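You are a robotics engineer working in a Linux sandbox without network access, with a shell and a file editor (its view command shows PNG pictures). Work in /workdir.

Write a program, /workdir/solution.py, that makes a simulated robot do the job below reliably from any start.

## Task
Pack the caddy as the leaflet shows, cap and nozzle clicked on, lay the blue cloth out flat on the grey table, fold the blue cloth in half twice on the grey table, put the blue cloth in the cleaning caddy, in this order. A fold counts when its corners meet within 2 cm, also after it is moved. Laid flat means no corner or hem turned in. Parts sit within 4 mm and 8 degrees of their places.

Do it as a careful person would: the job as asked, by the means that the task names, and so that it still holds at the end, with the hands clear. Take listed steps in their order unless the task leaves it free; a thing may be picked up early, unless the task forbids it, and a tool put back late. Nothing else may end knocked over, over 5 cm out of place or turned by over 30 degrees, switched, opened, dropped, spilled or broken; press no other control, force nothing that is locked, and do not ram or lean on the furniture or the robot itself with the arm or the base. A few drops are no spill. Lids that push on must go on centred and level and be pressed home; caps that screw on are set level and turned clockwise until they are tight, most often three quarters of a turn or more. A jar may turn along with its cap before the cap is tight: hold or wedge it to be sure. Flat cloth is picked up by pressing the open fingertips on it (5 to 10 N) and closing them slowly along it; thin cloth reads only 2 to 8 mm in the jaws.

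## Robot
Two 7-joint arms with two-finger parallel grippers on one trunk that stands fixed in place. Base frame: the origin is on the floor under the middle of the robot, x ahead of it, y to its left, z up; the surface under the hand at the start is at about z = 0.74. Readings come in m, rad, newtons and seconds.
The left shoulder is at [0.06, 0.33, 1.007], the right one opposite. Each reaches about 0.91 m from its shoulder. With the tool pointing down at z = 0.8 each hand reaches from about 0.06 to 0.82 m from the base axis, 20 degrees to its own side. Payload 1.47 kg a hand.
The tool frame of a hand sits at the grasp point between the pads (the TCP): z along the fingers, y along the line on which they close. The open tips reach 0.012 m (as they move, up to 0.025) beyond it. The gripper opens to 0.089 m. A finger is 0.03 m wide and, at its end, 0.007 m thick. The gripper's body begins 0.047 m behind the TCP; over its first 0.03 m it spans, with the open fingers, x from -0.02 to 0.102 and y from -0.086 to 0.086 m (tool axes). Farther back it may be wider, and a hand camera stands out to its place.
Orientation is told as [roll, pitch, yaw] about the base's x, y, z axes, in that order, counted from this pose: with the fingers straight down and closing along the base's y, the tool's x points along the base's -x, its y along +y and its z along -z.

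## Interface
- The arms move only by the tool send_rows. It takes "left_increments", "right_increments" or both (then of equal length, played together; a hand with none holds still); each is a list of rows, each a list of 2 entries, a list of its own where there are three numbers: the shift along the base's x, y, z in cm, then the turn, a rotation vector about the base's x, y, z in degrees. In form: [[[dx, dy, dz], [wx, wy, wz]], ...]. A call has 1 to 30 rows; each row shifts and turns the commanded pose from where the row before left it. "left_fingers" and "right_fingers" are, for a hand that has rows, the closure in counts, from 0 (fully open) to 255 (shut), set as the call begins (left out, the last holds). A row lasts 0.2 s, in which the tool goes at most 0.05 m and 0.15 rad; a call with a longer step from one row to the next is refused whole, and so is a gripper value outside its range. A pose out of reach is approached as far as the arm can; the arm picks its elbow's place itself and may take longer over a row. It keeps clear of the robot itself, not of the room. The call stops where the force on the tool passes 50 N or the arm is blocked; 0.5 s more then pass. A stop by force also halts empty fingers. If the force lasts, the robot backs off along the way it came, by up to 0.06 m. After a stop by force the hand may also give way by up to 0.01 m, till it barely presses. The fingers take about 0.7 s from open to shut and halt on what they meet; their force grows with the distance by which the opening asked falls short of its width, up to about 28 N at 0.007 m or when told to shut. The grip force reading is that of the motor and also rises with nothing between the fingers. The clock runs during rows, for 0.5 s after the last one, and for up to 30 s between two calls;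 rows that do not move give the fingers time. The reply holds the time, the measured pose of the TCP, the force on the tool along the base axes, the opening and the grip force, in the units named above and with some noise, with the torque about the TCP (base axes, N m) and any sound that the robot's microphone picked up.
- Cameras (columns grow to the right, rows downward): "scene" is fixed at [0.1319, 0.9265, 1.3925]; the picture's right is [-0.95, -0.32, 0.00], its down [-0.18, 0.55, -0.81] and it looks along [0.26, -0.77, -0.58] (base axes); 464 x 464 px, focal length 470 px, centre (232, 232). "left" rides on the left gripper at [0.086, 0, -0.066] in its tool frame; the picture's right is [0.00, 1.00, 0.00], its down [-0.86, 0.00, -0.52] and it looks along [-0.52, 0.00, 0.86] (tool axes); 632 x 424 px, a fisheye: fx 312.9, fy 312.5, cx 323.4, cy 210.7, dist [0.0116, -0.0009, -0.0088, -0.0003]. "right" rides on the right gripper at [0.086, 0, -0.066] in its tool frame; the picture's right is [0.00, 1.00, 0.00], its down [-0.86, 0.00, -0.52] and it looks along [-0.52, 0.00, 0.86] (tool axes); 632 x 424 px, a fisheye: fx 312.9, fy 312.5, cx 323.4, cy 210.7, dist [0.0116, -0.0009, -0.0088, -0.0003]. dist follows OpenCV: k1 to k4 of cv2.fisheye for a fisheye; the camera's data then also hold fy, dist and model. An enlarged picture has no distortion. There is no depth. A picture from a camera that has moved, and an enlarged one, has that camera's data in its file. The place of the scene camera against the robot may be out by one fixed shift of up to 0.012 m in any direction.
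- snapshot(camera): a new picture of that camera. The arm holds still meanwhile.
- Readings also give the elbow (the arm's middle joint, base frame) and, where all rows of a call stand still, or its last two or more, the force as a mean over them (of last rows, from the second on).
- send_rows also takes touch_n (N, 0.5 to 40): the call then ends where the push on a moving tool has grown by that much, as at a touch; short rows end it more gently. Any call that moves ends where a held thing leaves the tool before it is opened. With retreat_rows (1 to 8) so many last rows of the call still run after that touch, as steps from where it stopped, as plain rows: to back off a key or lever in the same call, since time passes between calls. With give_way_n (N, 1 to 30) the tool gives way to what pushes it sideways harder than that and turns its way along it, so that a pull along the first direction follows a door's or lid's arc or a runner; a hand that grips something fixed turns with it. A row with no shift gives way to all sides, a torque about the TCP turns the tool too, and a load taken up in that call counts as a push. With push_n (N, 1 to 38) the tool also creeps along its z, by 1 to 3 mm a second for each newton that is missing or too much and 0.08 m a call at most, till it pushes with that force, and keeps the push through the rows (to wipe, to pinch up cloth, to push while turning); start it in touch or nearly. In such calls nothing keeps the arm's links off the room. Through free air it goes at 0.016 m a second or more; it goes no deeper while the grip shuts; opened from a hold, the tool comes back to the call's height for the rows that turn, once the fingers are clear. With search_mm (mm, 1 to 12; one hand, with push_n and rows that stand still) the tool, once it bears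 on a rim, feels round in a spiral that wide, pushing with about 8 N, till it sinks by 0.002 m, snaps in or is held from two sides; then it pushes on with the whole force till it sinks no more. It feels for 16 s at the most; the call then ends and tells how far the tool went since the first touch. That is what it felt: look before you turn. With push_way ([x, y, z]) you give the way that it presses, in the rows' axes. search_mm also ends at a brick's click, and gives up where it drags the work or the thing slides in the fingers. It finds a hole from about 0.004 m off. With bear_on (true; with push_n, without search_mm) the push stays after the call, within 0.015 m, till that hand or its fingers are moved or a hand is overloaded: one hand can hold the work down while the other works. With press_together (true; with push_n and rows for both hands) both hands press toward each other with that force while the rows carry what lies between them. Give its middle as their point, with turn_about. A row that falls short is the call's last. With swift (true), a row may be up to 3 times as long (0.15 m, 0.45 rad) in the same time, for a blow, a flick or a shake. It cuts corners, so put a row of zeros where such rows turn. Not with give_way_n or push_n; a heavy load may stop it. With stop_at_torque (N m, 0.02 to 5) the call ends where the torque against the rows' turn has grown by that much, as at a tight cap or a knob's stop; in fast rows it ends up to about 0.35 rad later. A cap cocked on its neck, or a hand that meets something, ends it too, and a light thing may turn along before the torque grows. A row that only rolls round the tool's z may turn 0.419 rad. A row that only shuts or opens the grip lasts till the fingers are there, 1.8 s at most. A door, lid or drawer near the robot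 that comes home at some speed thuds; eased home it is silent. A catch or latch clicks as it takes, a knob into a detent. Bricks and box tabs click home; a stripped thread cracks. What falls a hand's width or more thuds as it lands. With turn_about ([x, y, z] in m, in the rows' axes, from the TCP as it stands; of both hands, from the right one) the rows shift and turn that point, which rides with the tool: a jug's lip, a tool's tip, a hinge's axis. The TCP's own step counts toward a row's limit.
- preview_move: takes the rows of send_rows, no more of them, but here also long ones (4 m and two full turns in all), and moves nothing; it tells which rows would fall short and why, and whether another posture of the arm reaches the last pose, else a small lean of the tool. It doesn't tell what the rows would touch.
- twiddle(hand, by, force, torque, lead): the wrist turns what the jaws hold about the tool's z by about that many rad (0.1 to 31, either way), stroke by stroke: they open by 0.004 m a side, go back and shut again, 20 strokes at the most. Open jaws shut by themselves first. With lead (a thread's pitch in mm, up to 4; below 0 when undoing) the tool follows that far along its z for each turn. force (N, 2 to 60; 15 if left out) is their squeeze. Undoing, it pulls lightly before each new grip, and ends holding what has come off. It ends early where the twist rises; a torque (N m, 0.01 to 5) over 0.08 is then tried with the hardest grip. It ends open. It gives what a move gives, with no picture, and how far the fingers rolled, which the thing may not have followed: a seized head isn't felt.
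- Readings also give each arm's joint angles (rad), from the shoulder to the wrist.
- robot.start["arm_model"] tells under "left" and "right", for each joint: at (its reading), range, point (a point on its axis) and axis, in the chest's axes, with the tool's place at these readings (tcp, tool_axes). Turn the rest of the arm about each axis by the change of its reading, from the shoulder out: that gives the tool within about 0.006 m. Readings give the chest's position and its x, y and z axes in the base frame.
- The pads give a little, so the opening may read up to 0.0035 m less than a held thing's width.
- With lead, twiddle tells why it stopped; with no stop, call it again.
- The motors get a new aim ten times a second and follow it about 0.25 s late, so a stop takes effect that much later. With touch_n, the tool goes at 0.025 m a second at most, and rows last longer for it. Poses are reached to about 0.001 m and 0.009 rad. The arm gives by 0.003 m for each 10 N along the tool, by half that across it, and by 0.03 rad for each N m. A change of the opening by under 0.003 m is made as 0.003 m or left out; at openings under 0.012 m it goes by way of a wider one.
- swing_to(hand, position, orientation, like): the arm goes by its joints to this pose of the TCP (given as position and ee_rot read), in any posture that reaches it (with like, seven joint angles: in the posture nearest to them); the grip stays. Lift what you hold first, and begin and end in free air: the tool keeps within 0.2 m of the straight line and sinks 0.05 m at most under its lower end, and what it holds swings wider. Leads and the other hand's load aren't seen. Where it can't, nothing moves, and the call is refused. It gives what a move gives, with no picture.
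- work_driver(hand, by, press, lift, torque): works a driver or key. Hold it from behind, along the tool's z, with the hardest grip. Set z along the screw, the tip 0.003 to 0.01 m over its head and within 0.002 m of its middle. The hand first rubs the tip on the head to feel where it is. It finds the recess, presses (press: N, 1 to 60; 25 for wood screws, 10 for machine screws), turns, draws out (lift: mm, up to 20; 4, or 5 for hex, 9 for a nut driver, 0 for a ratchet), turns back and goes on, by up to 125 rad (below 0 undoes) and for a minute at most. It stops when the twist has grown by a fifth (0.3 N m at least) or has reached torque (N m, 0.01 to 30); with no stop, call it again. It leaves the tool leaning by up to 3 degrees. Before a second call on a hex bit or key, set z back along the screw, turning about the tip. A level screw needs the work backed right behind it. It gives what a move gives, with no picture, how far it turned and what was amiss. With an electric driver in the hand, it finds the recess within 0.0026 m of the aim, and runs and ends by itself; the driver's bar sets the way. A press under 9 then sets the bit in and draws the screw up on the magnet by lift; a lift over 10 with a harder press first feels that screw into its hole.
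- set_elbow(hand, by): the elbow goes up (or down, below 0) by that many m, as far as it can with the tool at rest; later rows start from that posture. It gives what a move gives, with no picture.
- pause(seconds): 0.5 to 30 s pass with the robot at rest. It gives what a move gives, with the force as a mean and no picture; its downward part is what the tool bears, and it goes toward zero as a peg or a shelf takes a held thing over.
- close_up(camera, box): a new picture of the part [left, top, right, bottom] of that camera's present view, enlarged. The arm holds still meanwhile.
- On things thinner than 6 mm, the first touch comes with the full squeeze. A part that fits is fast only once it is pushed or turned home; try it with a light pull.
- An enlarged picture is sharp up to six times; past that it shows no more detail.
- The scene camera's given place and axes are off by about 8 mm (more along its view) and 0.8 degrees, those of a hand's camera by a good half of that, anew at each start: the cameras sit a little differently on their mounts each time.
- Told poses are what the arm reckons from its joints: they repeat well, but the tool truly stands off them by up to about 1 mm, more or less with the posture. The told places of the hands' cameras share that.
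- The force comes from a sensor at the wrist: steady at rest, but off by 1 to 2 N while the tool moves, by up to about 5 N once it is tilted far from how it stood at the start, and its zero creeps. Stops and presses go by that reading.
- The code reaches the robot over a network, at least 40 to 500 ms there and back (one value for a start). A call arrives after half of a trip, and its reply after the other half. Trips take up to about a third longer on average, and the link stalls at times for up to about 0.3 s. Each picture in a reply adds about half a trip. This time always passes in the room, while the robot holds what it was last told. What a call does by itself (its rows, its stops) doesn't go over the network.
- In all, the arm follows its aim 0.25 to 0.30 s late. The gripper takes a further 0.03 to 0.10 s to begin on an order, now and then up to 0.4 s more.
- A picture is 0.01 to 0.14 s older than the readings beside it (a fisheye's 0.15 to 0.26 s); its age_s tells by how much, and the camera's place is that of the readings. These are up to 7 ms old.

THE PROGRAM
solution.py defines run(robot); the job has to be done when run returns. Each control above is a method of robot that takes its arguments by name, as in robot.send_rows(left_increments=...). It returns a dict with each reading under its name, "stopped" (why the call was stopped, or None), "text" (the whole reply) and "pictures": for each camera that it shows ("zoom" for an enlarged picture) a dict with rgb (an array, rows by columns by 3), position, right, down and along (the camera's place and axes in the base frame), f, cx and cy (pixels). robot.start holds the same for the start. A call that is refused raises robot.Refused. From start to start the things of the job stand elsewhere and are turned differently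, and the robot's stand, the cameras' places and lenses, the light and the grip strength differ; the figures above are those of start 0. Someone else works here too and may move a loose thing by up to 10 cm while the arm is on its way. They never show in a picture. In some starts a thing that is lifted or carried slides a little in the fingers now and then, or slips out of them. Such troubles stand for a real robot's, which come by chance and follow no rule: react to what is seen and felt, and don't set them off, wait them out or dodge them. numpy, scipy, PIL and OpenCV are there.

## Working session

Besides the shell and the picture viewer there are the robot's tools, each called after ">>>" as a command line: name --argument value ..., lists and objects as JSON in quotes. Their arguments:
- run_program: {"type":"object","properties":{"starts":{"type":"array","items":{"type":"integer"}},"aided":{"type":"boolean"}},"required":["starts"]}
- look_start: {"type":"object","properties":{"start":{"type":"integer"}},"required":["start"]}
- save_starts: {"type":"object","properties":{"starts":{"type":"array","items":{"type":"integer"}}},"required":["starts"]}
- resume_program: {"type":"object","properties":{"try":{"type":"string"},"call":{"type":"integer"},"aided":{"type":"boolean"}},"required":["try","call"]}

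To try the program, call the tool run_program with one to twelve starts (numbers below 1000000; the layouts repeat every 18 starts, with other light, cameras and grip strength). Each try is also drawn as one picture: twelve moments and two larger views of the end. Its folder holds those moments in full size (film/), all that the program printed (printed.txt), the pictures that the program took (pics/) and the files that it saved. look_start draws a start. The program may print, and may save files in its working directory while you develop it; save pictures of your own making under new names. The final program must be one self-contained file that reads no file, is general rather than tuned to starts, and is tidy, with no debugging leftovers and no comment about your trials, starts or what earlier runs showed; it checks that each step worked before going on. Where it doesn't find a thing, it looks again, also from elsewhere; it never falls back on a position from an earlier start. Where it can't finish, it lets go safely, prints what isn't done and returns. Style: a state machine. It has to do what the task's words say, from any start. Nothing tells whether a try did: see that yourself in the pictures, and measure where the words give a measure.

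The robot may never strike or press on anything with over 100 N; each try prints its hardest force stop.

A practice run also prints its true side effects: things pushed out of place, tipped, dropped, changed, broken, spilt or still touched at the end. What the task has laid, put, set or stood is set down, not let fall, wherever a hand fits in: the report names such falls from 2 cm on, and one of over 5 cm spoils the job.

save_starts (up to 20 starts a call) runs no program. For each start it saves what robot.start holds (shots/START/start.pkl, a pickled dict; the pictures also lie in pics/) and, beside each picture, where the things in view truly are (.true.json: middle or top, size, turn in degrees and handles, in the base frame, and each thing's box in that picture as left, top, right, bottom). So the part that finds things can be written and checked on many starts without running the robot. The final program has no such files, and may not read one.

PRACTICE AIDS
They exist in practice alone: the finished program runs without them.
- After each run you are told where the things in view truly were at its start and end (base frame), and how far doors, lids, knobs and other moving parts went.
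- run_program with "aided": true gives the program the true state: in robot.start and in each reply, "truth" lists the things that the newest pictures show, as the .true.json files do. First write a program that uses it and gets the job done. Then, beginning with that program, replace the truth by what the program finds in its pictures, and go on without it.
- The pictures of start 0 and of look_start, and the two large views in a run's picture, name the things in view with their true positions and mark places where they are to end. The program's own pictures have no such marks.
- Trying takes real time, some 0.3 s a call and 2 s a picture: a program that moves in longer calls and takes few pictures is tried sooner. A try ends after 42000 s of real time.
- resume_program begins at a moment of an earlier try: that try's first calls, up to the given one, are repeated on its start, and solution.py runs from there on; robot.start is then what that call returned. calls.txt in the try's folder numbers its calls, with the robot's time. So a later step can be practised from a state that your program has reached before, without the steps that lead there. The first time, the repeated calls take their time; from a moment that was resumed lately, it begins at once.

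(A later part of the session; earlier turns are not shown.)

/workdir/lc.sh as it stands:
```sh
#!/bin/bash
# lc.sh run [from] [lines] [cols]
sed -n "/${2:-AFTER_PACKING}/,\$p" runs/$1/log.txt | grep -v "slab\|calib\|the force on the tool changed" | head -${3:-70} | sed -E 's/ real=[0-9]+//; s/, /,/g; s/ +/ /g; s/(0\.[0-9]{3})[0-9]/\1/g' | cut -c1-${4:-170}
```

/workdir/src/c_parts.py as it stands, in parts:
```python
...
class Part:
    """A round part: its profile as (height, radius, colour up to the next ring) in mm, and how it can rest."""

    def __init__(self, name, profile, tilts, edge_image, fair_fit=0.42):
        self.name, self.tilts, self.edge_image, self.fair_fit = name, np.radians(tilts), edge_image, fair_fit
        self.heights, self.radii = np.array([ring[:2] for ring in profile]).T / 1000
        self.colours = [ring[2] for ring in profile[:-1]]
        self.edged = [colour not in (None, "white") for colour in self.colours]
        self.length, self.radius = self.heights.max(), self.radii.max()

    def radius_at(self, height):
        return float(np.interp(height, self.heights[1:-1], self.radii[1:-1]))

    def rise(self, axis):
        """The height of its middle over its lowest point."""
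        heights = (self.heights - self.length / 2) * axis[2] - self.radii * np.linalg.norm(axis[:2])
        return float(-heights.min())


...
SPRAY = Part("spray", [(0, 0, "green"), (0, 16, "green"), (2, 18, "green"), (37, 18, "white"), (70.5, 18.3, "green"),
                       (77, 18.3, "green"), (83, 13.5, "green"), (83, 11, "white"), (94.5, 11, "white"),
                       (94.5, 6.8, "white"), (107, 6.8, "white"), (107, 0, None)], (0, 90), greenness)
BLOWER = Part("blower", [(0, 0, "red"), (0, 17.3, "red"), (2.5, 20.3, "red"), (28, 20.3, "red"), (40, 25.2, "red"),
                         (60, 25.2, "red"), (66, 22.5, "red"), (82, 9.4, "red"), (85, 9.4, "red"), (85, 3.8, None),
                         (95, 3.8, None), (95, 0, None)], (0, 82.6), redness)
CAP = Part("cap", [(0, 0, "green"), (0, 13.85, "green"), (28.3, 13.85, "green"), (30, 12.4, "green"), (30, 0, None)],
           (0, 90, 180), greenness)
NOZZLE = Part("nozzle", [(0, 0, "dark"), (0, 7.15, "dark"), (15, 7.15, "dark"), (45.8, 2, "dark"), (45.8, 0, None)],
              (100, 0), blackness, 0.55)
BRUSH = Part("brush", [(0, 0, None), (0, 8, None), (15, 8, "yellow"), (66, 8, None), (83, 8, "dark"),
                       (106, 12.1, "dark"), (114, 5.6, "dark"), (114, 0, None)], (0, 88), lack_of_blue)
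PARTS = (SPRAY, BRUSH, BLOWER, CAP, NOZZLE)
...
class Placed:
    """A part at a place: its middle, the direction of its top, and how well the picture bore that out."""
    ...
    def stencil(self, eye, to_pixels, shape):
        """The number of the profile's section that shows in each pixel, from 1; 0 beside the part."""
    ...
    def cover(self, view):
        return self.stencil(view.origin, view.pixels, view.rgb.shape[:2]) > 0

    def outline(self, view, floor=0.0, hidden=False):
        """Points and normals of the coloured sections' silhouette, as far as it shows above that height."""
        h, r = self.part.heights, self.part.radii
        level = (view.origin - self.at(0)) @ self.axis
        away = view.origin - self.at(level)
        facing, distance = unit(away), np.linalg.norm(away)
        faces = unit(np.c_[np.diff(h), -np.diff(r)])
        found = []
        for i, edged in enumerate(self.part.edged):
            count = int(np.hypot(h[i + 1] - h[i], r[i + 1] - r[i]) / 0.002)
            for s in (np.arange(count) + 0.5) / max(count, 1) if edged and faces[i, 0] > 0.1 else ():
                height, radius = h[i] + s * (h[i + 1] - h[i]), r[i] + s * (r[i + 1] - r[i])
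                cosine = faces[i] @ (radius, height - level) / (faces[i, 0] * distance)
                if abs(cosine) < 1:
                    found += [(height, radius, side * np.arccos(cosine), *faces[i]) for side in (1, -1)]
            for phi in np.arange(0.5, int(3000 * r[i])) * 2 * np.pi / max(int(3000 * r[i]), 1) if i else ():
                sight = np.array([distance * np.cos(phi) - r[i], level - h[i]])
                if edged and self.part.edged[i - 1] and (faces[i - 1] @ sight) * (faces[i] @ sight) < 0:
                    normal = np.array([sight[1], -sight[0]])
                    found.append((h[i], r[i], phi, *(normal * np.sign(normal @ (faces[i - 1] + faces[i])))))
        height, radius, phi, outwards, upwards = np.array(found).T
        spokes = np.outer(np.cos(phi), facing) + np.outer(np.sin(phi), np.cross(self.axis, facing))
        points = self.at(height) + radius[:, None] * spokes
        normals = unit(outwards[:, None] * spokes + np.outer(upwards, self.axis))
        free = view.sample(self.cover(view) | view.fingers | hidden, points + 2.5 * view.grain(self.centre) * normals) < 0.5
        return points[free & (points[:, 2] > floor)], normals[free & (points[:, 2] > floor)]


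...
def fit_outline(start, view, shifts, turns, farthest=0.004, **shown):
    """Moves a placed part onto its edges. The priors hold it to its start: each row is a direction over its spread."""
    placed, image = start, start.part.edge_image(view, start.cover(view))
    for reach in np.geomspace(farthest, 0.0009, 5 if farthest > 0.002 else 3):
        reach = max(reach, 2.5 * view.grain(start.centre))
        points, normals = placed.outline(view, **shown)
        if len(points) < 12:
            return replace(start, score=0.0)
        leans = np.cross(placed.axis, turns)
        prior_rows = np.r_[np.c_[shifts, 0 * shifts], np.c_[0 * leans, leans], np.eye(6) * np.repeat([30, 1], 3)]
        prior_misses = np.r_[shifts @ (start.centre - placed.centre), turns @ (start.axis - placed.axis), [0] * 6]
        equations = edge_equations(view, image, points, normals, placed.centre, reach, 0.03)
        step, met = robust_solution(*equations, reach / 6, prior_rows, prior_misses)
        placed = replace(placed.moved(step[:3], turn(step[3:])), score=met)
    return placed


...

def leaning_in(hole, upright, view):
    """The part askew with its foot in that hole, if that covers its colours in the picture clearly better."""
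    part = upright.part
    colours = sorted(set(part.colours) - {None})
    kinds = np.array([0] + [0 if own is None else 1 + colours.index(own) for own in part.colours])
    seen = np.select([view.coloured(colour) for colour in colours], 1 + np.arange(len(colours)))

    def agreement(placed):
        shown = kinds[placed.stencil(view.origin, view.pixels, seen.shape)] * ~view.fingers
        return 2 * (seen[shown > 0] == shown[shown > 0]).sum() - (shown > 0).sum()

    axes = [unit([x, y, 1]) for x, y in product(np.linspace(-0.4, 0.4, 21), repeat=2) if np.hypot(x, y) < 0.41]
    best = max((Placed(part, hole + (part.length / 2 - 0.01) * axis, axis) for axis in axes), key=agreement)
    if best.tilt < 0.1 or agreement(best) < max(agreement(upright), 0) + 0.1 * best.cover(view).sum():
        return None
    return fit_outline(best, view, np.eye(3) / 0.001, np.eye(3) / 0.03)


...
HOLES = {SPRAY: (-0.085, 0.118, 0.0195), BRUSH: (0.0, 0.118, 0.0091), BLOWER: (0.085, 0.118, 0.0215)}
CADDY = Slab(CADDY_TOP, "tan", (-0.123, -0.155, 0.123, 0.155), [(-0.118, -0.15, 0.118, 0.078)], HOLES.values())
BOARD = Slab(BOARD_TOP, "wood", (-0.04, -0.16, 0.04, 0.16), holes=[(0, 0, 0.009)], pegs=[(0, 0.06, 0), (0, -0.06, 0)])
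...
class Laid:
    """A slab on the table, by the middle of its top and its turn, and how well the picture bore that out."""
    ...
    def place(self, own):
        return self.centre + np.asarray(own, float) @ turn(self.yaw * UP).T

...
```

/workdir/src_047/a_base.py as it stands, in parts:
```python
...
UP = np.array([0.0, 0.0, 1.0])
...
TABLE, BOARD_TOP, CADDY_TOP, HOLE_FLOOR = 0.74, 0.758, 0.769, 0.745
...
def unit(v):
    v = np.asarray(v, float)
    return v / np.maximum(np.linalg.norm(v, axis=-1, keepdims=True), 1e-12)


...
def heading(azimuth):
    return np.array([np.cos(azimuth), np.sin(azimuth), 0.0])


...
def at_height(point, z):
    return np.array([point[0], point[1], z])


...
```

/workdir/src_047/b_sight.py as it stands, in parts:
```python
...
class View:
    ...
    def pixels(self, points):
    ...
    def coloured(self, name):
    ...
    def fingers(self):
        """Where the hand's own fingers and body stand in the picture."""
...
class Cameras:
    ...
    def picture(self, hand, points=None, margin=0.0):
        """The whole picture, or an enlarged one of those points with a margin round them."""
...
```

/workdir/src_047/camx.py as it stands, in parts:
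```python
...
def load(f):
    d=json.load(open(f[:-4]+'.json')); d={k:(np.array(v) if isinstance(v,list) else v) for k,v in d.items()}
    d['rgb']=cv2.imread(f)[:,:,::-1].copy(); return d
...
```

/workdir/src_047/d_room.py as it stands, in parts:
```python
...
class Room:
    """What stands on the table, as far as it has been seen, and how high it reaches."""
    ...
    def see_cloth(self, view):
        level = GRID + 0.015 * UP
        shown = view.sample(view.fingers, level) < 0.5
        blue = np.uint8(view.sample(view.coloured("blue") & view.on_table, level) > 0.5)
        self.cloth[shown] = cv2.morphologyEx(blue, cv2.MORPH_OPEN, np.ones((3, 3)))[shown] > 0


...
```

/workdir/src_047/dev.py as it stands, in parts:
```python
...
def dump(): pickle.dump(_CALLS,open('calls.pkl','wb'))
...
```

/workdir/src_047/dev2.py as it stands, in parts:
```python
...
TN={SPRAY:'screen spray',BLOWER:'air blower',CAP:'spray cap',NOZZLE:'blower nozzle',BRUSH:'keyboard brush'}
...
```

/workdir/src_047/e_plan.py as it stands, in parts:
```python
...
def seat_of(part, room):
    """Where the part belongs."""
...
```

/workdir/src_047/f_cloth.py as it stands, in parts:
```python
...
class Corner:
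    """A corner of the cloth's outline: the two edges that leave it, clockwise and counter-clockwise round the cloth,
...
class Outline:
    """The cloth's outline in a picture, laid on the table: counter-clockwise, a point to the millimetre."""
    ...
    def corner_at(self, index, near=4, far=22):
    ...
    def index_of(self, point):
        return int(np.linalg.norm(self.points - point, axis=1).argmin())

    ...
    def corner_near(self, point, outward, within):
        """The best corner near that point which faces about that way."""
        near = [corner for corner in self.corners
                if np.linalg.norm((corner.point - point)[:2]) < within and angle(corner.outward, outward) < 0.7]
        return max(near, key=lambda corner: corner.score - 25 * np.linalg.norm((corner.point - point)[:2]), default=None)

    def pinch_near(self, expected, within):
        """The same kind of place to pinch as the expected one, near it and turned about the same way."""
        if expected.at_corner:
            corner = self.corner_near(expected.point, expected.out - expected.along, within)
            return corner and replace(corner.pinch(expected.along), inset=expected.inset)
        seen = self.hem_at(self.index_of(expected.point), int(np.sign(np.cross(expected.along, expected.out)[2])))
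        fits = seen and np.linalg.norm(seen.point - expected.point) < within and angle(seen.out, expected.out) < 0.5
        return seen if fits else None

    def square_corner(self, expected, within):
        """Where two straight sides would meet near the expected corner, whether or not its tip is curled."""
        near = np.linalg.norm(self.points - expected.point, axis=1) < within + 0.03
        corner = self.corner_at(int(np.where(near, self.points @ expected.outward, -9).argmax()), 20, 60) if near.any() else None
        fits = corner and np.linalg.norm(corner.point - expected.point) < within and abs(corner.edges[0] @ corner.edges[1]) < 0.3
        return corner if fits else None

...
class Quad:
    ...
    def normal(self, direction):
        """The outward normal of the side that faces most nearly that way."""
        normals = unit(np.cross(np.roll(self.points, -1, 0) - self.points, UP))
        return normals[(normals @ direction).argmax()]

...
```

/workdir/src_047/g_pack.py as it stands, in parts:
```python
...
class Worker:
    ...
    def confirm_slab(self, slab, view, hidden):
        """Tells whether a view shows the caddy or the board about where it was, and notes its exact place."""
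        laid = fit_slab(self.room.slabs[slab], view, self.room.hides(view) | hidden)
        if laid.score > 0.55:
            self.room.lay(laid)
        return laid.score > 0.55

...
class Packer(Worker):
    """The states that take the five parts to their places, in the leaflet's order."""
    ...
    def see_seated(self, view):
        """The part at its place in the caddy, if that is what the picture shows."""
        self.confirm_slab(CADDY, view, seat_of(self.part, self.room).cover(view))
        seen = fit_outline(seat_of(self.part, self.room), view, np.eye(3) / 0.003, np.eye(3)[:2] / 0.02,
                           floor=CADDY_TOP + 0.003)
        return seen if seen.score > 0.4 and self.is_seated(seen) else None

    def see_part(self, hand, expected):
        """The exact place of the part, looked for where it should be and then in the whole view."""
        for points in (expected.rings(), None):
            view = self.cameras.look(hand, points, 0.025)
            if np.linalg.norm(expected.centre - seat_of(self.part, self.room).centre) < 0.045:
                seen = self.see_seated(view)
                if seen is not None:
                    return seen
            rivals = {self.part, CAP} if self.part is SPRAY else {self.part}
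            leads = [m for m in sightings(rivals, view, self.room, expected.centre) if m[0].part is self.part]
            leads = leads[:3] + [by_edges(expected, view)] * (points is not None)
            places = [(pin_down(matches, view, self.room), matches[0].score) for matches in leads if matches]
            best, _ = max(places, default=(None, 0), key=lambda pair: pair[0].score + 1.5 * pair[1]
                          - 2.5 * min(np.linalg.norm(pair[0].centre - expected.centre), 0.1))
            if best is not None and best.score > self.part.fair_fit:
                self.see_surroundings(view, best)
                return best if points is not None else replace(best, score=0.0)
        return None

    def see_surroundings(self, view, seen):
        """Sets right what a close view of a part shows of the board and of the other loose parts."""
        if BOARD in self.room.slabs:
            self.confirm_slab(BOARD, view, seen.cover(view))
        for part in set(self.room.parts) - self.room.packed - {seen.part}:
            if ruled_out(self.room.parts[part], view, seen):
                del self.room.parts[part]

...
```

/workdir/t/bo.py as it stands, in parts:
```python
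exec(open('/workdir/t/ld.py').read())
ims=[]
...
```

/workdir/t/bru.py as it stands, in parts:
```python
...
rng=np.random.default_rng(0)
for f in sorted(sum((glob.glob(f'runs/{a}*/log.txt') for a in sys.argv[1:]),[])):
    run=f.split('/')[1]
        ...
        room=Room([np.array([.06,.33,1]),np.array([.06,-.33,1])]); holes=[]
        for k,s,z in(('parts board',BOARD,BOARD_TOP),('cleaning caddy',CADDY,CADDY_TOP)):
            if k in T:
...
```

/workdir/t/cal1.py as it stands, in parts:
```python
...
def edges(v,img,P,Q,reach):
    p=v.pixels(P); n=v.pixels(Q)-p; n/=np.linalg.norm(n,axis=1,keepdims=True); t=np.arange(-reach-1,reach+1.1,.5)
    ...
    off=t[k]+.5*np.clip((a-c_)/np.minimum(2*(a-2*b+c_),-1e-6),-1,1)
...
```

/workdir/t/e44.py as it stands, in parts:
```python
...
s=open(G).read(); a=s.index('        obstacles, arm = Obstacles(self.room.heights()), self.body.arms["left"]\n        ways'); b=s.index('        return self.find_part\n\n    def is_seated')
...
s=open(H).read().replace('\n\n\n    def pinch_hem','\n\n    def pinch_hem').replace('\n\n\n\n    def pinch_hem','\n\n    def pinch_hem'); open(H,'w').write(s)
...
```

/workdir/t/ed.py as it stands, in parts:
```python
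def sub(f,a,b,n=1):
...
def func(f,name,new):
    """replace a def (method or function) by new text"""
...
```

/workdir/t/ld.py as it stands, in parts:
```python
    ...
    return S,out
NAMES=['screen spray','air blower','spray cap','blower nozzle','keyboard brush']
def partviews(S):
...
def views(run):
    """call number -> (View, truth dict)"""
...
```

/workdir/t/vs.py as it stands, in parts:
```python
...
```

View /workdir/v/a.png

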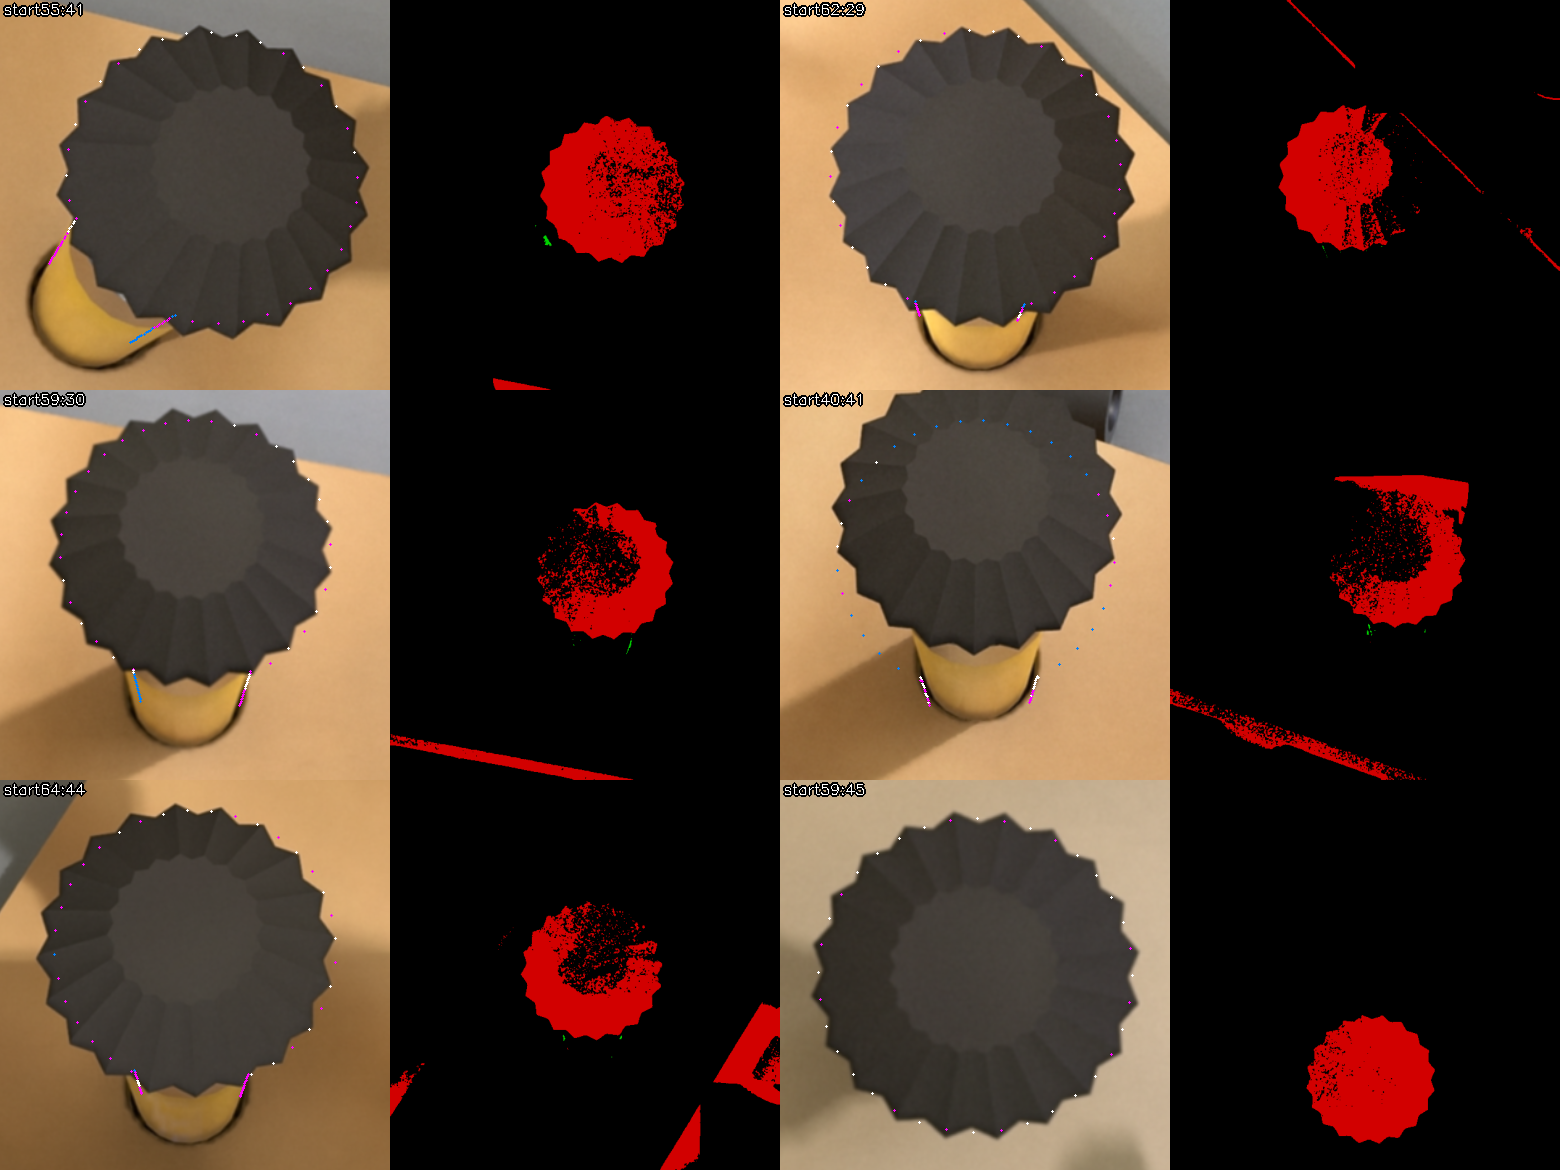

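```bash
cd /workdir && sed -n 140,160p src/b_sight.py; grep -h "held nominal" runs/04[0-7]*/log.txt | python -c "
import sys,re,collections,numpy as np
D=collections.defaultdict(list)
for l in sys.stdin:
    m=re.search(r'nominal (\w+) .*?ERR\[(.*?)\] T(\d+) \| fit \w+ s(\S+) .*?ERR\[(.*?)\]',l)
    if m: D[m.group(1)].append((np.linalg.norm(np.array(m.group(2).split(),float)),int(m.group(3)),float(m.group(4)),np.linalg.norm(np.array(m.group(5).split(),float))))
for k,v in D.items():
    v=np.array(v); print(k,len(v),'nominal err pct',np.percentile(v[:,0],[50,80,95]).round(1),'score',np.percentile(v[:,2],[10,50,90]),'bad',[tuple(x.round(1).tolist()) for x in v if x[0]>3 or x[1]>3][:14])
"; cat > t/sv.py <<'E'
# offline see_part regression: sv.py tag part runs...
exec(open('/workdir/t/ld.py').read()); exec(open('/workdir/src/g_pack.py').read())
import re
tag,names=sys.argv[1],sys.argv[2].split(','); TN={SPRAY:'screen spray',BLOWER:'air blower',CAP:'spray cap',NOZZLE:'blower nozzle',BRUSH:'keyboard brush'}; out={}
for f in sorted(sum((glob.glob(f'runs/{a}*/log.txt') for a in sys.argv[3:]),[])):
    run=f.split('/')[1]
    try: V=views(run)
    except Exception as e: continue
    L=open(f).read()
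    for m in re.finditer(r'real=\d+ (REACH_FOR_PART|CHECK_SEAT) (\w+).*\n(?=(?:[^#].*\n)*?#(\d+))',L):
        part=next(p for p in PARTS if p.name==m.group(2))
        if part.name not in names: continue
        n=int(m.group(3)); n=n if n in V and V[n][0].fisheye is None else n-1
        if n not in V or V[n][0].fisheye is not None: continue
        v,T=V[n]; t=T.get(TN[part]); rng=np.random.default_rng(n)
        if not t or not (np.abs(v.pixels(t['centre'])-v.size/2)<v.size/3).all(): continue
        j=Packer.__new__(Packer); j.room=room=Room([np.array([.06,.33,1]),np.array([.06,-.33,1])]); j.part=part
        for k in sorted(V):
            for nm,s,z in(('parts board',BOARD,BOARD_TOP),('cleaning caddy',CADDY,CADDY_TOP)):
                if nm in V[k][1] and k<=n: room.slabs[s]=Laid(s,at_height(V[k][1][nm]['centre'],z)+np.r_[rng.normal(0,.0015,2),0],np.radians(V[k][1][nm]['yaw']))
        for p in PARTS[:PARTS.index(part)]:
            room.parts[p]=seat_of(p,room); room.packed.add(p)
        j.cameras=type('c',(),{'look':lambda *a:v})(); room.see_cloth(V[min(V)][0])
        tilt=np.radians(t['tilt']); ax=UP if tilt<.6 else np.cos(tilt)*UP+np.sin(tilt)*heading(np.radians(t['yaw']))
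        exp=Placed(part,np.array(t['centre'])+np.r_[rng.normal(0,.003,2),0],ax,.5); room.parts[part]=exp
        p=j.see_seated(v) if m.group(1)=='CHECK_SEAT' else j.see_part('left',exp)
        out[f'{run[:3]}_{run[9:]}:{n}']=(part.name+m.group(1)[0],t['tilt'],None if p is None else (round(float(p.score),2),round(np.degrees(p.tilt)),round(1000*np.linalg.norm(p.centre-t['centre']),1)))
pickle.dump(out,open(f't/sv_{tag}.pkl','wb'))
from collections import defaultdict
D=defaultdict(list)
for k,(n,T,r) in out.items(): D[n].append((k,T,r))
for n,v in D.items():
    g=np.array([r for k,T,r in v if r]); bad=[(k,T,r) for k,T,r in v if not r or r[2]>3.5 or abs(r[1]-T)>6 or r[0]==0]
    print(n,len(v),'score',np.percentile(g[:,0],[5,25,50]).round(2),'err',np.percentile(g[:,2],[50,90]).round(1),'bad',len(bad),str(bad[:12]).replace(' ','').replace("'",''))
E
(timeout 560 python t/sv.py b0 brush 045 047 043 044 > /tmp/b0.txt 2>&1 & timeout 560 python t/sv.py o0 spray,blower,cap,nozzle 047 > /tmp/o0.txt 2>&1; wait); cat /tmp/b0.txt /tmp/o0.txt
```

```text
def robust_solution(rows, misses, trust, scale, prior_rows, prior_misses):
    """Least squares that sets far misses aside; the priors are in units of their own spread."""
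    step = np.zeros(rows.shape[1])
    for width in (4, 2, 1, 1, 1):
        weights = trust / (1 + ((misses - rows @ step) / (width * scale)) ** 2) ** 2 / (3 * scale) ** 2
        step = np.linalg.solve(rows.T @ (weights[:, None] * rows) + prior_rows.T @ prior_rows,
                               rows.T @ (weights * misses) + prior_rows.T @ prior_misses)
    return step, float((trust * (np.abs(misses - rows @ step) < 2 * scale)).mean())


def finger_edges():
    """Points on the open fingers' outline in the tool frame, with the edges' directions and outsides."""
    edges = [((15, 51.7, -3), (15, 51.7, 8), (0, 1, 0)), ((15, 52.8, -26), (15, 52.8, -8), (0, 1, 0)),
             ((15, 47, 11.1), (15, 50.2, 11.1), (0, 0, 1)), ((-11, 44.35, 11.7), (9, 44.35, 11.7), (0, 0, 1)),
             ((-15.1, 44.35, -18), (-15.1, 44.35, 7), (-1, 0, 0))]
    rows = np.concatenate([np.c_[np.linspace(a, b, 10) / 1000, [np.subtract(b, a)] * 10, [n] * 10]
                           for a, b, n in edges])
    return np.split(np.r_[rows, rows * np.tile([1, -1, 1], 3)], 3, axis=1)

spray 24 nominal err pct [1.3 2.3 2.5] score [0.241 0.525 0.781] bad [(6.6, 0.0, 0.2, 6.5)]
brush 35 nominal err pct [ 1.5  9.2 11.2] score [0.    0.09  0.628] bad [(7.2, 21.0, 0.1, 7.1), (10.5, 11.0, 0.0, 10.5), (10.5, 11.0, 0.0, 10.5), (9.7, 11.0, 0.3, 9.2), (8.1, 11.0, 0.2, 7.4), (10.3, 13.0, 0.0, 10.4), (10.8, 13.0, 0.0, 10.9), (12.0, 21.0, 0.0, 12.0), (12.9, 31.0, 0.0, 13.0), (8.8, 11.0, 0.0, 8.8), (9.0, 11.0, 0.2, 9.1), (9.1, 11.0, 0.2, 9.1)]
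blower 24 nominal err pct [1.1 1.6 3.4] score [0.056 0.215 0.33 ] bad [(3.3, 1.0, 0.2, 3.1), (4.8, 0.0, 0.1, 4.7), (1.0, 4.0, 0.2, 1.5), (3.4, 2.0, 0.3, 3.2)]
cap 23 nominal err pct [1.1 2.1 4.7] score [0.35  0.66  0.948] bad [(2.2, 5.0, 0.4, 1.5), (4.9, 177.0, 0.0, 4.9), (7.3, 179.0, 0.0, 7.3)]
nozzle 20 nominal err pct [0.9 2.1 2.9] score [0.136 0.215 0.361] bad [(3.3, 4.0, 0.1, 3.9)]
brushR 32 score [0.44 0.52 0.62] err [1. 2.] bad 3 [(047_55:41,0,None),(047_55:56,21,None),(047_59:30,0,(0.5,4,np.float64(4.5)))]
brushC 26 score [0.51 0.61 0.64] err [1.2 2.1] bad 2 [(045_51:50,0,(0.68,0,np.float64(3.6))),(047_55:54,21,None)]
sprayR 17 score [0.51 0.59 0.66] err [1.5 2.5] bad 5 [(047_59:13,90,None),(047_64:23,90,None),(047_67:13,90,None),(047_67:26,90,None),(047_68:24,90,None)]
sprayC 12 score [0.64 0.65 0.69] err [1.3 2.5] bad 0 []
blowerR 12 score [0.61 0.72 0.87] err [1.  2.1] bad 0 []
blowerC 11 score [0.94 0.97 0.98] err [1.4 2.3] bad 0 []
capR 20 score [0.74 0.85 0.94] err [1.2 1.9] bad 0 []
capC 12 score [0.51 0.52 0.56] err [1.2 1.5] bad 2 [(047_63:119,0,None),(047_67:94,0,None)]
nozzleR 23 score [0.76 0.91 0.93] err [0.8 1.2] bad 2 [(047_57:88,100,None),(047_63:145,72,None)]
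nozzleC 11 score [0.83 0.91 0.96] err [3.3 6.5] bad 6 [(047_54:112,9,(0.91,1,np.float64(6.1))),(047_57:114,0,(0.98,0,np.float64(3.8))),(047_59:170,7,(0.8,0,np.float64(1.7))),(047_63:163,0,(0.88,0,np.float64(7.9))),(047_69:122,11,None),(047_69:143,4,None)]
```

```bash
cd /workdir && cat > /tmp/e.py <<'E'
exec(open('t/ed.py').read())
sub(C,"count = int(np.hypot(h[i + 1] - h[i], r[i + 1] - r[i]) / 0.002)","count = int(np.hypot((h[i + 1] - h[i]) * distance / np.hypot(distance, level - h[i]), r[i + 1] - r[i]) / 0.002)")
sub(C,'''    """A round part: its profile as (height, radius, colour up to the next ring) in mm, and how it can rest."""

    def __init__(self, name, profile, tilts, edge_image, fair_fit=0.42):
        self.name, self.tilts, self.edge_image, self.fair_fit = name, np.radians(tilts), edge_image, fair_fit
''','''    """A round part: its profile as (height, radius, colour up to the next ring) in mm, how it can rest, the image
    in which its edges show best, the score that a true fit reaches, and how closely its edges follow the profile."""

    def __init__(self, name, profile, tilts, edge_image, fair_fit=0.42, finest=0.0009):
        self.name, self.tilts, self.edge_image = name, np.radians(tilts), edge_image
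        self.fair_fit, self.finest = fair_fit, finest
''')
sub(C,"(0, 88), lack_of_blue)","(0, 88), lack_of_blue, 0.55, 0.002)")
sub(C,"np.geomspace(farthest, 0.0009, 5 if","np.geomspace(farthest, start.part.finest, 5 if")
E
python /tmp/e.py; sed -i 's/round(1000\*np.linalg.norm(p.centre-t\[.centre.\]),1)/round(float(1000*np.linalg.norm(p.centre-t["centre"])),1)/' t/sv.py; (timeout 560 python t/sv.py b1 brush 045 047 043 044 > /tmp/b0.txt 2>&1 & timeout 560 python t/sv.py o1 spray,blower,cap,nozzle 047 > /tmp/o0.txt 2>&1; wait); cat /tmp/b0.txt /tmp/o0.txt
```

```text
brushR 32 score [0.68 0.84 0.94] err [0.9 1.6] bad 2 [(047_55:56,21,None),(047_55:61,21,(0.63,13,2.7))]
brushC 26 score [0.82 0.89 0.97] err [1.  1.6] bad 2 [(045_51:50,0,(0.81,0,3.7)),(047_55:54,21,None)]
sprayR 17 score [0.53 0.68 0.7 ] err [1.4 2.4] bad 5 [(047_59:13,90,None),(047_64:23,90,None),(047_67:13,90,None),(047_67:26,90,None),(047_68:24,90,None)]
sprayC 12 score [0.73 0.75 0.77] err [1.2 2.5] bad 0 []
blowerR 12 score [0.55 0.64 0.86] err [1.  2.3] bad 0 []
blowerC 11 score [0.94 0.97 0.97] err [1.5 2.6] bad 0 []
capR 20 score [0.71 0.84 0.93] err [1.2 1.9] bad 0 []
capC 12 score [0.53 0.54 0.55] err [1.2 1.6] bad 2 [(047_63:119,0,None),(047_67:94,0,None)]
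nozzleR 23 score [0.76 0.91 0.93] err [0.8 1.2] bad 2 [(047_57:88,100,None),(047_63:145,72,None)]
nozzleC 11 score [0.83 0.91 0.96] err [3.3 6.5] bad 6 [(047_54:112,9,(0.91,1,6.1)),(047_57:114,0,(0.98,0,3.8)),(047_59:170,7,(0.8,0,1.7)),(047_63:163,0,(0.88,0,7.9)),(047_69:122,11,None),(047_69:143,4,None)]
```

```bash
cd /workdir && cat > /tmp/e.py <<'E'
exec(open('t/ed.py').read())
func(C,'leaning_in','''
def askew_in(hole, part, view):
    """The part with its foot in that hole, sunk or stuck, leaning the way that best covers its colours in the picture."""
    colours = sorted(set(part.colours) - {None})
    kinds = np.array([0] + [0 if own is None else 1 + colours.index(own) for own in part.colours])
    seen = np.select([view.coloured(colour) for colour in colours], 1 + np.arange(len(colours)))[::2, ::2]

    def agreement(placed):
        shown = kinds[placed.stencil(view.origin, lambda points: view.pixels(points) / 2, seen.shape)] * ~view.fingers[::2, ::2]
        return 3 * (seen[shown > 0] == shown[shown > 0]).sum() - (shown > 0).sum()

    axes = [unit([x, y, 1]) for x, y in product(np.linspace(-0.4, 0.4, 21), repeat=2) if np.hypot(x, y) < 0.41]
    rough = [max((Placed(part, at_height(hole, foot) + part.length / 2 * axis - 0.005 * axis * [1, 1, 0], axis) for axis in axes),
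                 key=agreement) for foot in (HOLE_FLOOR + 0.001, hole[2] - 0.006)]
    return max((fit_outline(placed, view, np.eye(3) / 0.002, np.eye(3) / 0.05) for placed in rough), key=lambda placed: placed.score)
''')
sub(G,'''            best, _ = max(places, default=(None, 0), key=lambda pair: pair[0].score + 1.5 * pair[1]
                          - 2.5 * min(np.linalg.norm(pair[0].centre - expected.centre), 0.1))
            if best is not None and best.score > self.part.fair_fit:''','''            best, _ = max(places, default=(replace(expected, score=0.0), 0), key=lambda pair: pair[0].score + 1.5 * pair[1]
                          - 2.5 * min(np.linalg.norm(pair[0].centre - expected.centre), 0.1))
            if self.part is BRUSH:
                best = self.see_brush_askew(best, expected, view) or best
            if best.score > self.part.fair_fit:''')
sub(G,'''    def see_surroundings(self, view, seen):''','''    def see_brush_askew(self, best, expected, view):
        """The brush as it leans in the board's or the caddy's hole, unless the best fit so far has it upright in there."""
        for slab, own in ((BOARD, np.zeros(3)), (CADDY, [*HOLES[BRUSH][:2], 0])):
            near = slab in self.room.slabs and np.linalg.norm((self.room.slabs[slab].place(own) - expected.centre)[:2]) < 0.04
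            if near and self.confirm_slab(slab, view, best.cover(view)):
                hole = self.room.slabs[slab].place(own)
                if best.score > BRUSH.fair_fit and best.tilt < 0.1 and np.linalg.norm((best.centre - hole)[:2]) < 0.005:
                    return None
                askew = askew_in(hole, BRUSH, view)
                return askew if askew.score > best.score - 0.03 and askew.tilt > 0.1 else None
        return None

    def see_surroundings(self, view, seen):''')
E
python /tmp/e.py; timeout 560 python t/sv.py b1 brush 045 047 ; python - <<'E'
import pickle
for k,v in pickle.load(open('t/sv_b1.pkl','rb')).items():
    if v[1]>2 or (v[2] and v[2][1]>0): print(k,v)
E
```

```text
brushR 32 score [0.68 0.86 0.94] err [0.9 1.6] bad 1 [(045_44:36,12,(0.97,14,7.1))]
brushC 26 score [0.82 0.89 0.97] err [1.  1.6] bad 2 [(045_51:50,0,(0.81,0,3.7)),(047_55:54,21,None)]
045_44:36 ('brushR', 12, (0.97, 14, 7.1))
045_51:37 ('brushR', 88, (0.88, 88, 1.6))
047_55:54 ('brushC', 21, None)
047_55:56 ('brushR', 21, (0.59, 22, 1.5))
047_55:61 ('brushR', 21, (1.0, 21, 2.4))
```

```bash
cd /workdir && cat > /tmp/e.py <<'E'
exec(open('t/ed.py').read())
sub(C,'''    rough = [max((Placed(part, at_height(hole, foot) + part.length / 2 * axis - 0.005 * axis * [1, 1, 0], axis) for axis in axes),
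                 key=agreement) for foot in (HOLE_FLOOR + 0.001, hole[2] - 0.006)]
    return max((fit_outline(placed, view, np.eye(3) / 0.002, np.eye(3) / 0.05) for placed in rough), key=lambda placed: placed.score)
''','''    fits = []
    for foot in (HOLE_FLOOR + 0.001, hole[2] - 0.006):
        leans = (Placed(part, at_height(hole, foot) + (part.length / 2 - np.array([0.005, 0.005, 0])) * axis, axis) for axis in axes)
        fits.append(fit_outline(max(leans, key=agreement), view, np.eye(3) / 0.002, np.eye(3) / 0.05))
    sunk, stuck = fits
    return stuck if stuck.score > sunk.score + 0.15 else sunk
''')
E
python /tmp/e.py; timeout 560 python t/sv.py b1 brush 045_start44 047_start55 ; python - <<'E'
import pickle
for k,v in pickle.load(open('t/sv_b1.pkl','rb')).items():
    if v[1]>2 or (v[2] and v[2][1]>0): print(k,v)
E
./lc.sh 047_start57 'FIRST_FOLD' 40 200
```

```text
brushR 4 score [0.1  0.5  0.78] err [1.6 2.2] bad 1 [(047_55:56,21,(0.0,22,1.5))]
045_44:36 ('brushR', 12, (0.9, 12, 1.8))
047_55:54 ('brushC', 21, None)
047_55:56 ('brushR', 21, (0.0, 22, 1.5))
047_55:61 ('brushR', 21, (1.0, 21, 2.4))
#191 t=420 FIRST_FOLD gaps 88.3 88.3 apart 433 open 1.00 top 12 C [[595,-224,1],[667,116,1],[323,199,1],[261,-141,12]]
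 strip [0.469 0.029 0.74 ] turn 75
 holds [('l',88.3,1.1392)]
 holds [('r',88.3,1.0597)]
 pinch left C2[1 0] s0.69 #193
 pinch right None #194
#194 t=427 CHECK_FLAT gaps 40.3 40.3 apart 314 open 1.00 top 12 C [[595,-224,1],[667,116,1],[323,199,1],[261,-141,12]]
 quad len [353 351 352 354] dents [6 3 3 1] tips [7 2 7 2] ['C1[1 7]','C2[-1 -2]','C3[-9 -6]','C0[1 0]'] #197
#197 t=432 FIRST_FOLD gaps 88.3 88.8 apart 441 open 1.00 top 12 C [[595,-224,1],[667,116,1],[323,199,1],[261,-141,12]]
 strip [0.469 0.029 0.74 ] turn 75
 holds [('l',88.3,1.1391)]
 holds [('r',88.8,1.0595)]
 pinch left C2[1 0] s0.70 #199
 pinch right None #200
#200 t=439 CHECK_FLAT gaps 40.3 40.0 apart 314 open 1.00 top 12 C [[595,-224,1],[667,116,1],[323,199,1],[261,-141,12]]
 quad len [353 351 352 354] dents [6 3 3 1] tips [7 2 7 1] ['C1[1 7]','C2[ 0 -2]','C3[-9 -6]','C0[1 0]'] #203
#203 t=444 FIRST_FOLD gaps 88.8 88.8 apart 440 open 1.00 top 12 C [[595,-224,1],[667,116,1],[323,199,1],[261,-141,12]]
 strip [0.469 0.029 0.74 ] turn 75
 holds [('l',88.8,1.1381)]
 holds [('r',88.8,1.0596)]
 pinch left C2[1 0] s0.71 #205
 pinch right None #206
#206 t=451 CHECK_FLAT gaps 40.0 39.7 apart 315 open 1.00 top 12 C [[595,-224,1],[667,116,1],[323,199,1],[261,-141,12]]
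 quad len [353 351 352 354] dents [6 3 3 1] tips [7 2 7 1] ['C1[1 7]','C2[ 0 -3]','C3[-9 -6]','C0[1 0]'] #209
#209 t=456 FIRST_FOLD gaps 88.8 88.3 apart 441 open 1.00 top 12 C [[595,-224,1],[667,116,1],[323,199,1],[261,-141,12]]
 strip [0.469 0.029 0.74 ] turn 75
 holds [('l',88.8,1.1384)]
 holds [('r',88.3,1.0597)]
 pinch left C2[1 0] s0.70 #211
 pinch right None #212
#212 t=463 CHECK_FLAT gaps 40.3 40.0 apart 314 open 1.00 top 12 C [[595,-224,1],[667,116,1],[323,199,1],[261,-141,12]]
 quad len [353 351 352 354] dents [6 4 3 1] tips [7 2 7 1] ['C1[1 7]','C2[ 0 -3]','C3[-9 -6]','C0[1 0]'] #215
#215 t=468 FIRST_FOLD gaps 88.8 88.8 apart 441 open 1.00 top 12 C [[595,-224,1],[667,116,1],[323,199,1],[261,-141,12]]
 strip [0.469 0.029 0.74 ] turn 75
 holds [('l',88.8,1.1383)]
 holds [('r',88.8,1.0594)]
 pinch left C2[1 0] s0.70 #217
 pinch right None #218
#218 t=475 CHECK_FLAT gaps 40.3 40.3 apart 315 open 1.00 top 12 C [[595,-224,1],[667,116,1],[323,199,1],[261,-141,12]]
 quad len [353 351 352 354] dents [6 3 3 1] tips [7 2 7 2] ['C1[1 7]','C2[ 0 -3]','C3[-9 -6]','C0[1 0]'] #221Traceback (most recent call last):
  File "/workdir/t/sv.py", line 34, in <module>
    print(n,len(v),'score',np.percentile(g[:,0],[5,25,50]).round(2),'err',np.percentile(g[:,2],[50,90]).round(1),'bad',len(bad),str(bad[:12]).replace(' ','').replace("'",''))
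                                         ~^^^^^
IndexError: too many indices for array: array is 1-dimensional, but 2 were indexed
```

```bash
cd /workdir && python t/vs.py 3 500 047_start57:190,193,194; python - <<'E'
exec(open('t/ld.py').read())
V=views('047_start57'); v,T=V[194]; o=Outline(v); print([(c.point.round(3),round(c.score,2),c.edges[:,:2].round(2).tolist()) for c in o.corners]); C=np.array(T['blue cloth']['own_corners']); i=o.index_of(C[3]); c=o.corner_at(i); print(C[3],o.points[i],c); print(o.corner_at(i,20,60))
E
```

```text
[]
[ 0.261 -0.141  0.752] [ 0.2571 -0.1424  0.742 ] Corner(point=array([ 0.255 , -0.1443,  0.742 ]), edges=array([[-0.0458,  0.9989, -0.    ],
       [ 0.8877, -0.4603,  0.    ]]), score=np.float64(-1.4841553000556607))
Corner(point=array([ 0.2477, -0.149 ,  0.742 ]), edges=array([[ 0.2636,  0.9646, -0.    ],
       [ 0.9854, -0.1704,  0.    ]]), score=np.float64(-2.354905144223866))
```

View /workdir/v/a.png

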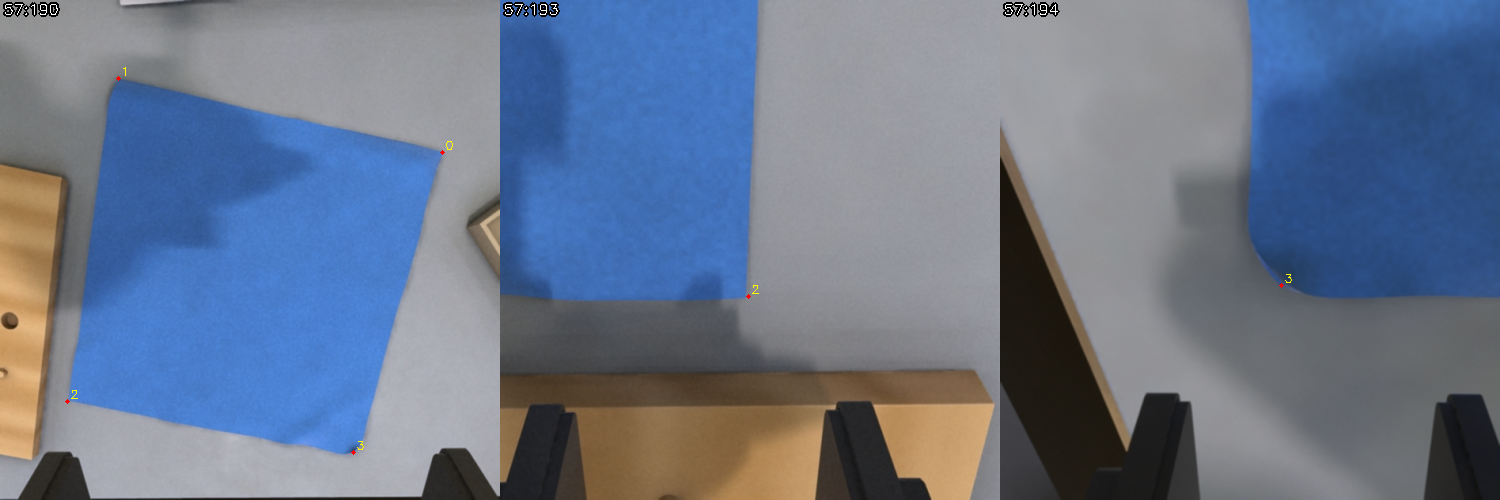

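```bash
cd /workdir && cat > /tmp/e.py <<'E'
exec(open('t/ed.py').read())
sub(F,'''            corner = self.corner_near(expected.point, expected.out - expected.along, within)
''','''            corner = (self.corner_near(expected.point, expected.out - expected.along, within)
                      or self.square_corner(Corner(expected.point, np.array([expected.along, -expected.out])), 0.015))
''')
E
python /tmp/e.py; ./lc.sh 047_start54 'CHECK_SECOND_FOLD' 22 260
```

```text
#163 t=358 CHECK_SECOND_FOLD gaps 30.4 30.4 apart 247 open 0.27 top 19 SPREAD xy 13 3d 19 [[-1,-3,1],[-5,4,5],[-3,-3,16],[8,2,0]] at [249 -96 741]
 quad len [182 177 180 180] dents [1 1 1 2] tips [4 2 4 2] ['--','--','C2[-6 1]','--'] #166
#166 t=364 PUSH_TO_EDGE gaps 88.9 88.9 apart 411 open 0.27 top 19 SPREAD xy 13 3d 19 [[-1,-3,1],[-5,4,5],[-3,-3,16],[8,2,0]] at [249 -96 741]
 overhang [ 194 -143] expected [205 -87] tip [ 0 -68 0] C [[221,-96,742],[217,-90,746],[218,-96,756],[230,-92,741]] #172
 overhang [ 194 -181] expected [ 181 -139] tip [ 0 -128 0] C [[209,-93,742],[205,-87,746],[207,-93,756],[218,-89,741]] #174
 overhang None expected [ 181 -177] tip [ 0 -165 0] C [[196,-89,742],[192,-83,746],[193,-90,756],[205,-85,741]] #176
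 #177 send_rows TEXT right hand out of reach,approached as far as the arm can: row 1 (row 1: the arm would meet the robot's body; short by 0.004 m and 0.0 rad)
#177 t=386 CHECK_SECOND_FOLD gaps 88.9 80.9 apart 200 open 0.25 top 32 SPREAD xy 13 3d 19 [[-1,-2,1],[-5,4,5],[-3,-3,15],[8,2,0]] at [197 -87 741]
 #178 send_rows TEXT right hand out of reach,approached as far as the arm can: row 1 (row 1: the arm would meet the robot's body; short by 0.044 m and 0.0 rad)
 #179 send_rows TEXT right hand out of reach,approached as far as the arm can: row 1 (row 1: the arm would meet the robot's body; short by 0.013 m and 0.122 rad)
 NOT ARRIVED left [ 153.8 66.7 -232.3] q [ 0.6 0.333 0.271 2.094 -0.131 0.728 0.651] want [nan nan nan nan nan nan nan]
 NOT ARRIVED right [-212.5 283.7 -288.5] q [ 1.545 -0.497 -0.674 3.152 -1.587 0.698 -2.389] want [-0.395 -0.679 0.000 2.5599 0.286 0.775 -0.550]
 #182 send_rows TEXT right hand out of reach,approached as far as the arm can: row 1 (row 1: the arm would meet the robot's body; short by 0.044 m and 0.0 rad)
 #183 send_rows TEXT right hand out of reach,approached as far as the arm can: row 1 (row 1: the arm would meet the robot's body; short by 0.012 m and 0.122 rad)
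 NOT ARRIVED left [ 133.8 -21. -194.5] q [ 0.635 0.18 0.283 2.189 -0.136 0.747 0.757] want [nan nan nan nan nan nan nan]
 NOT ARRIVED right [-212.6 262. -288.5] q [ 1.545 -0.497 -0.674 3.152 -1.585 0.698 -2.388] want [-0.328 -0.712 0.000 2.5838 0.241 0.767 -0.458]
 quad None #186
#186 t=391 FIND_CORNERS gaps 88.9 88.9 apart 200 open 0.26 top 21 SPREAD xy 13 3d 19 [[-1,-2,1],[-5,4,5],[-3,-3,15],[8,2,0]] at [197 -87 741]
 #187 send_rows TEXT right hand out of reach,approached as far as the arm can: row 1 (row 1: the arm would meet the robot's body; short by 0.044 m and 0.0 rad)
 #188 send_rows TEXT right hand out of reach,approached as far as the arm can: row 1 (row 1: the arm would meet the robot's body; short by 0.009 m and 0.122 rad)
 NOT ARRIVED left [ 127.3 -171.7 -183.9] q [ 0.635 0.164 0.286 2.18 -0.127 0.77 0.752] want [ 1.164 -0.922 0.002 2.6012 -0.360 1.3213 1.2304]
 NOT ARRIVED right [ -12.4 11.4 -276. ] q [ 1.545 -0.497 -0.674 3.152 -1.587 0.698 -2.389] want [ 1.0606 -1.1316 -0.000 2.6857 -0.338 1.4026 1.0869]
```

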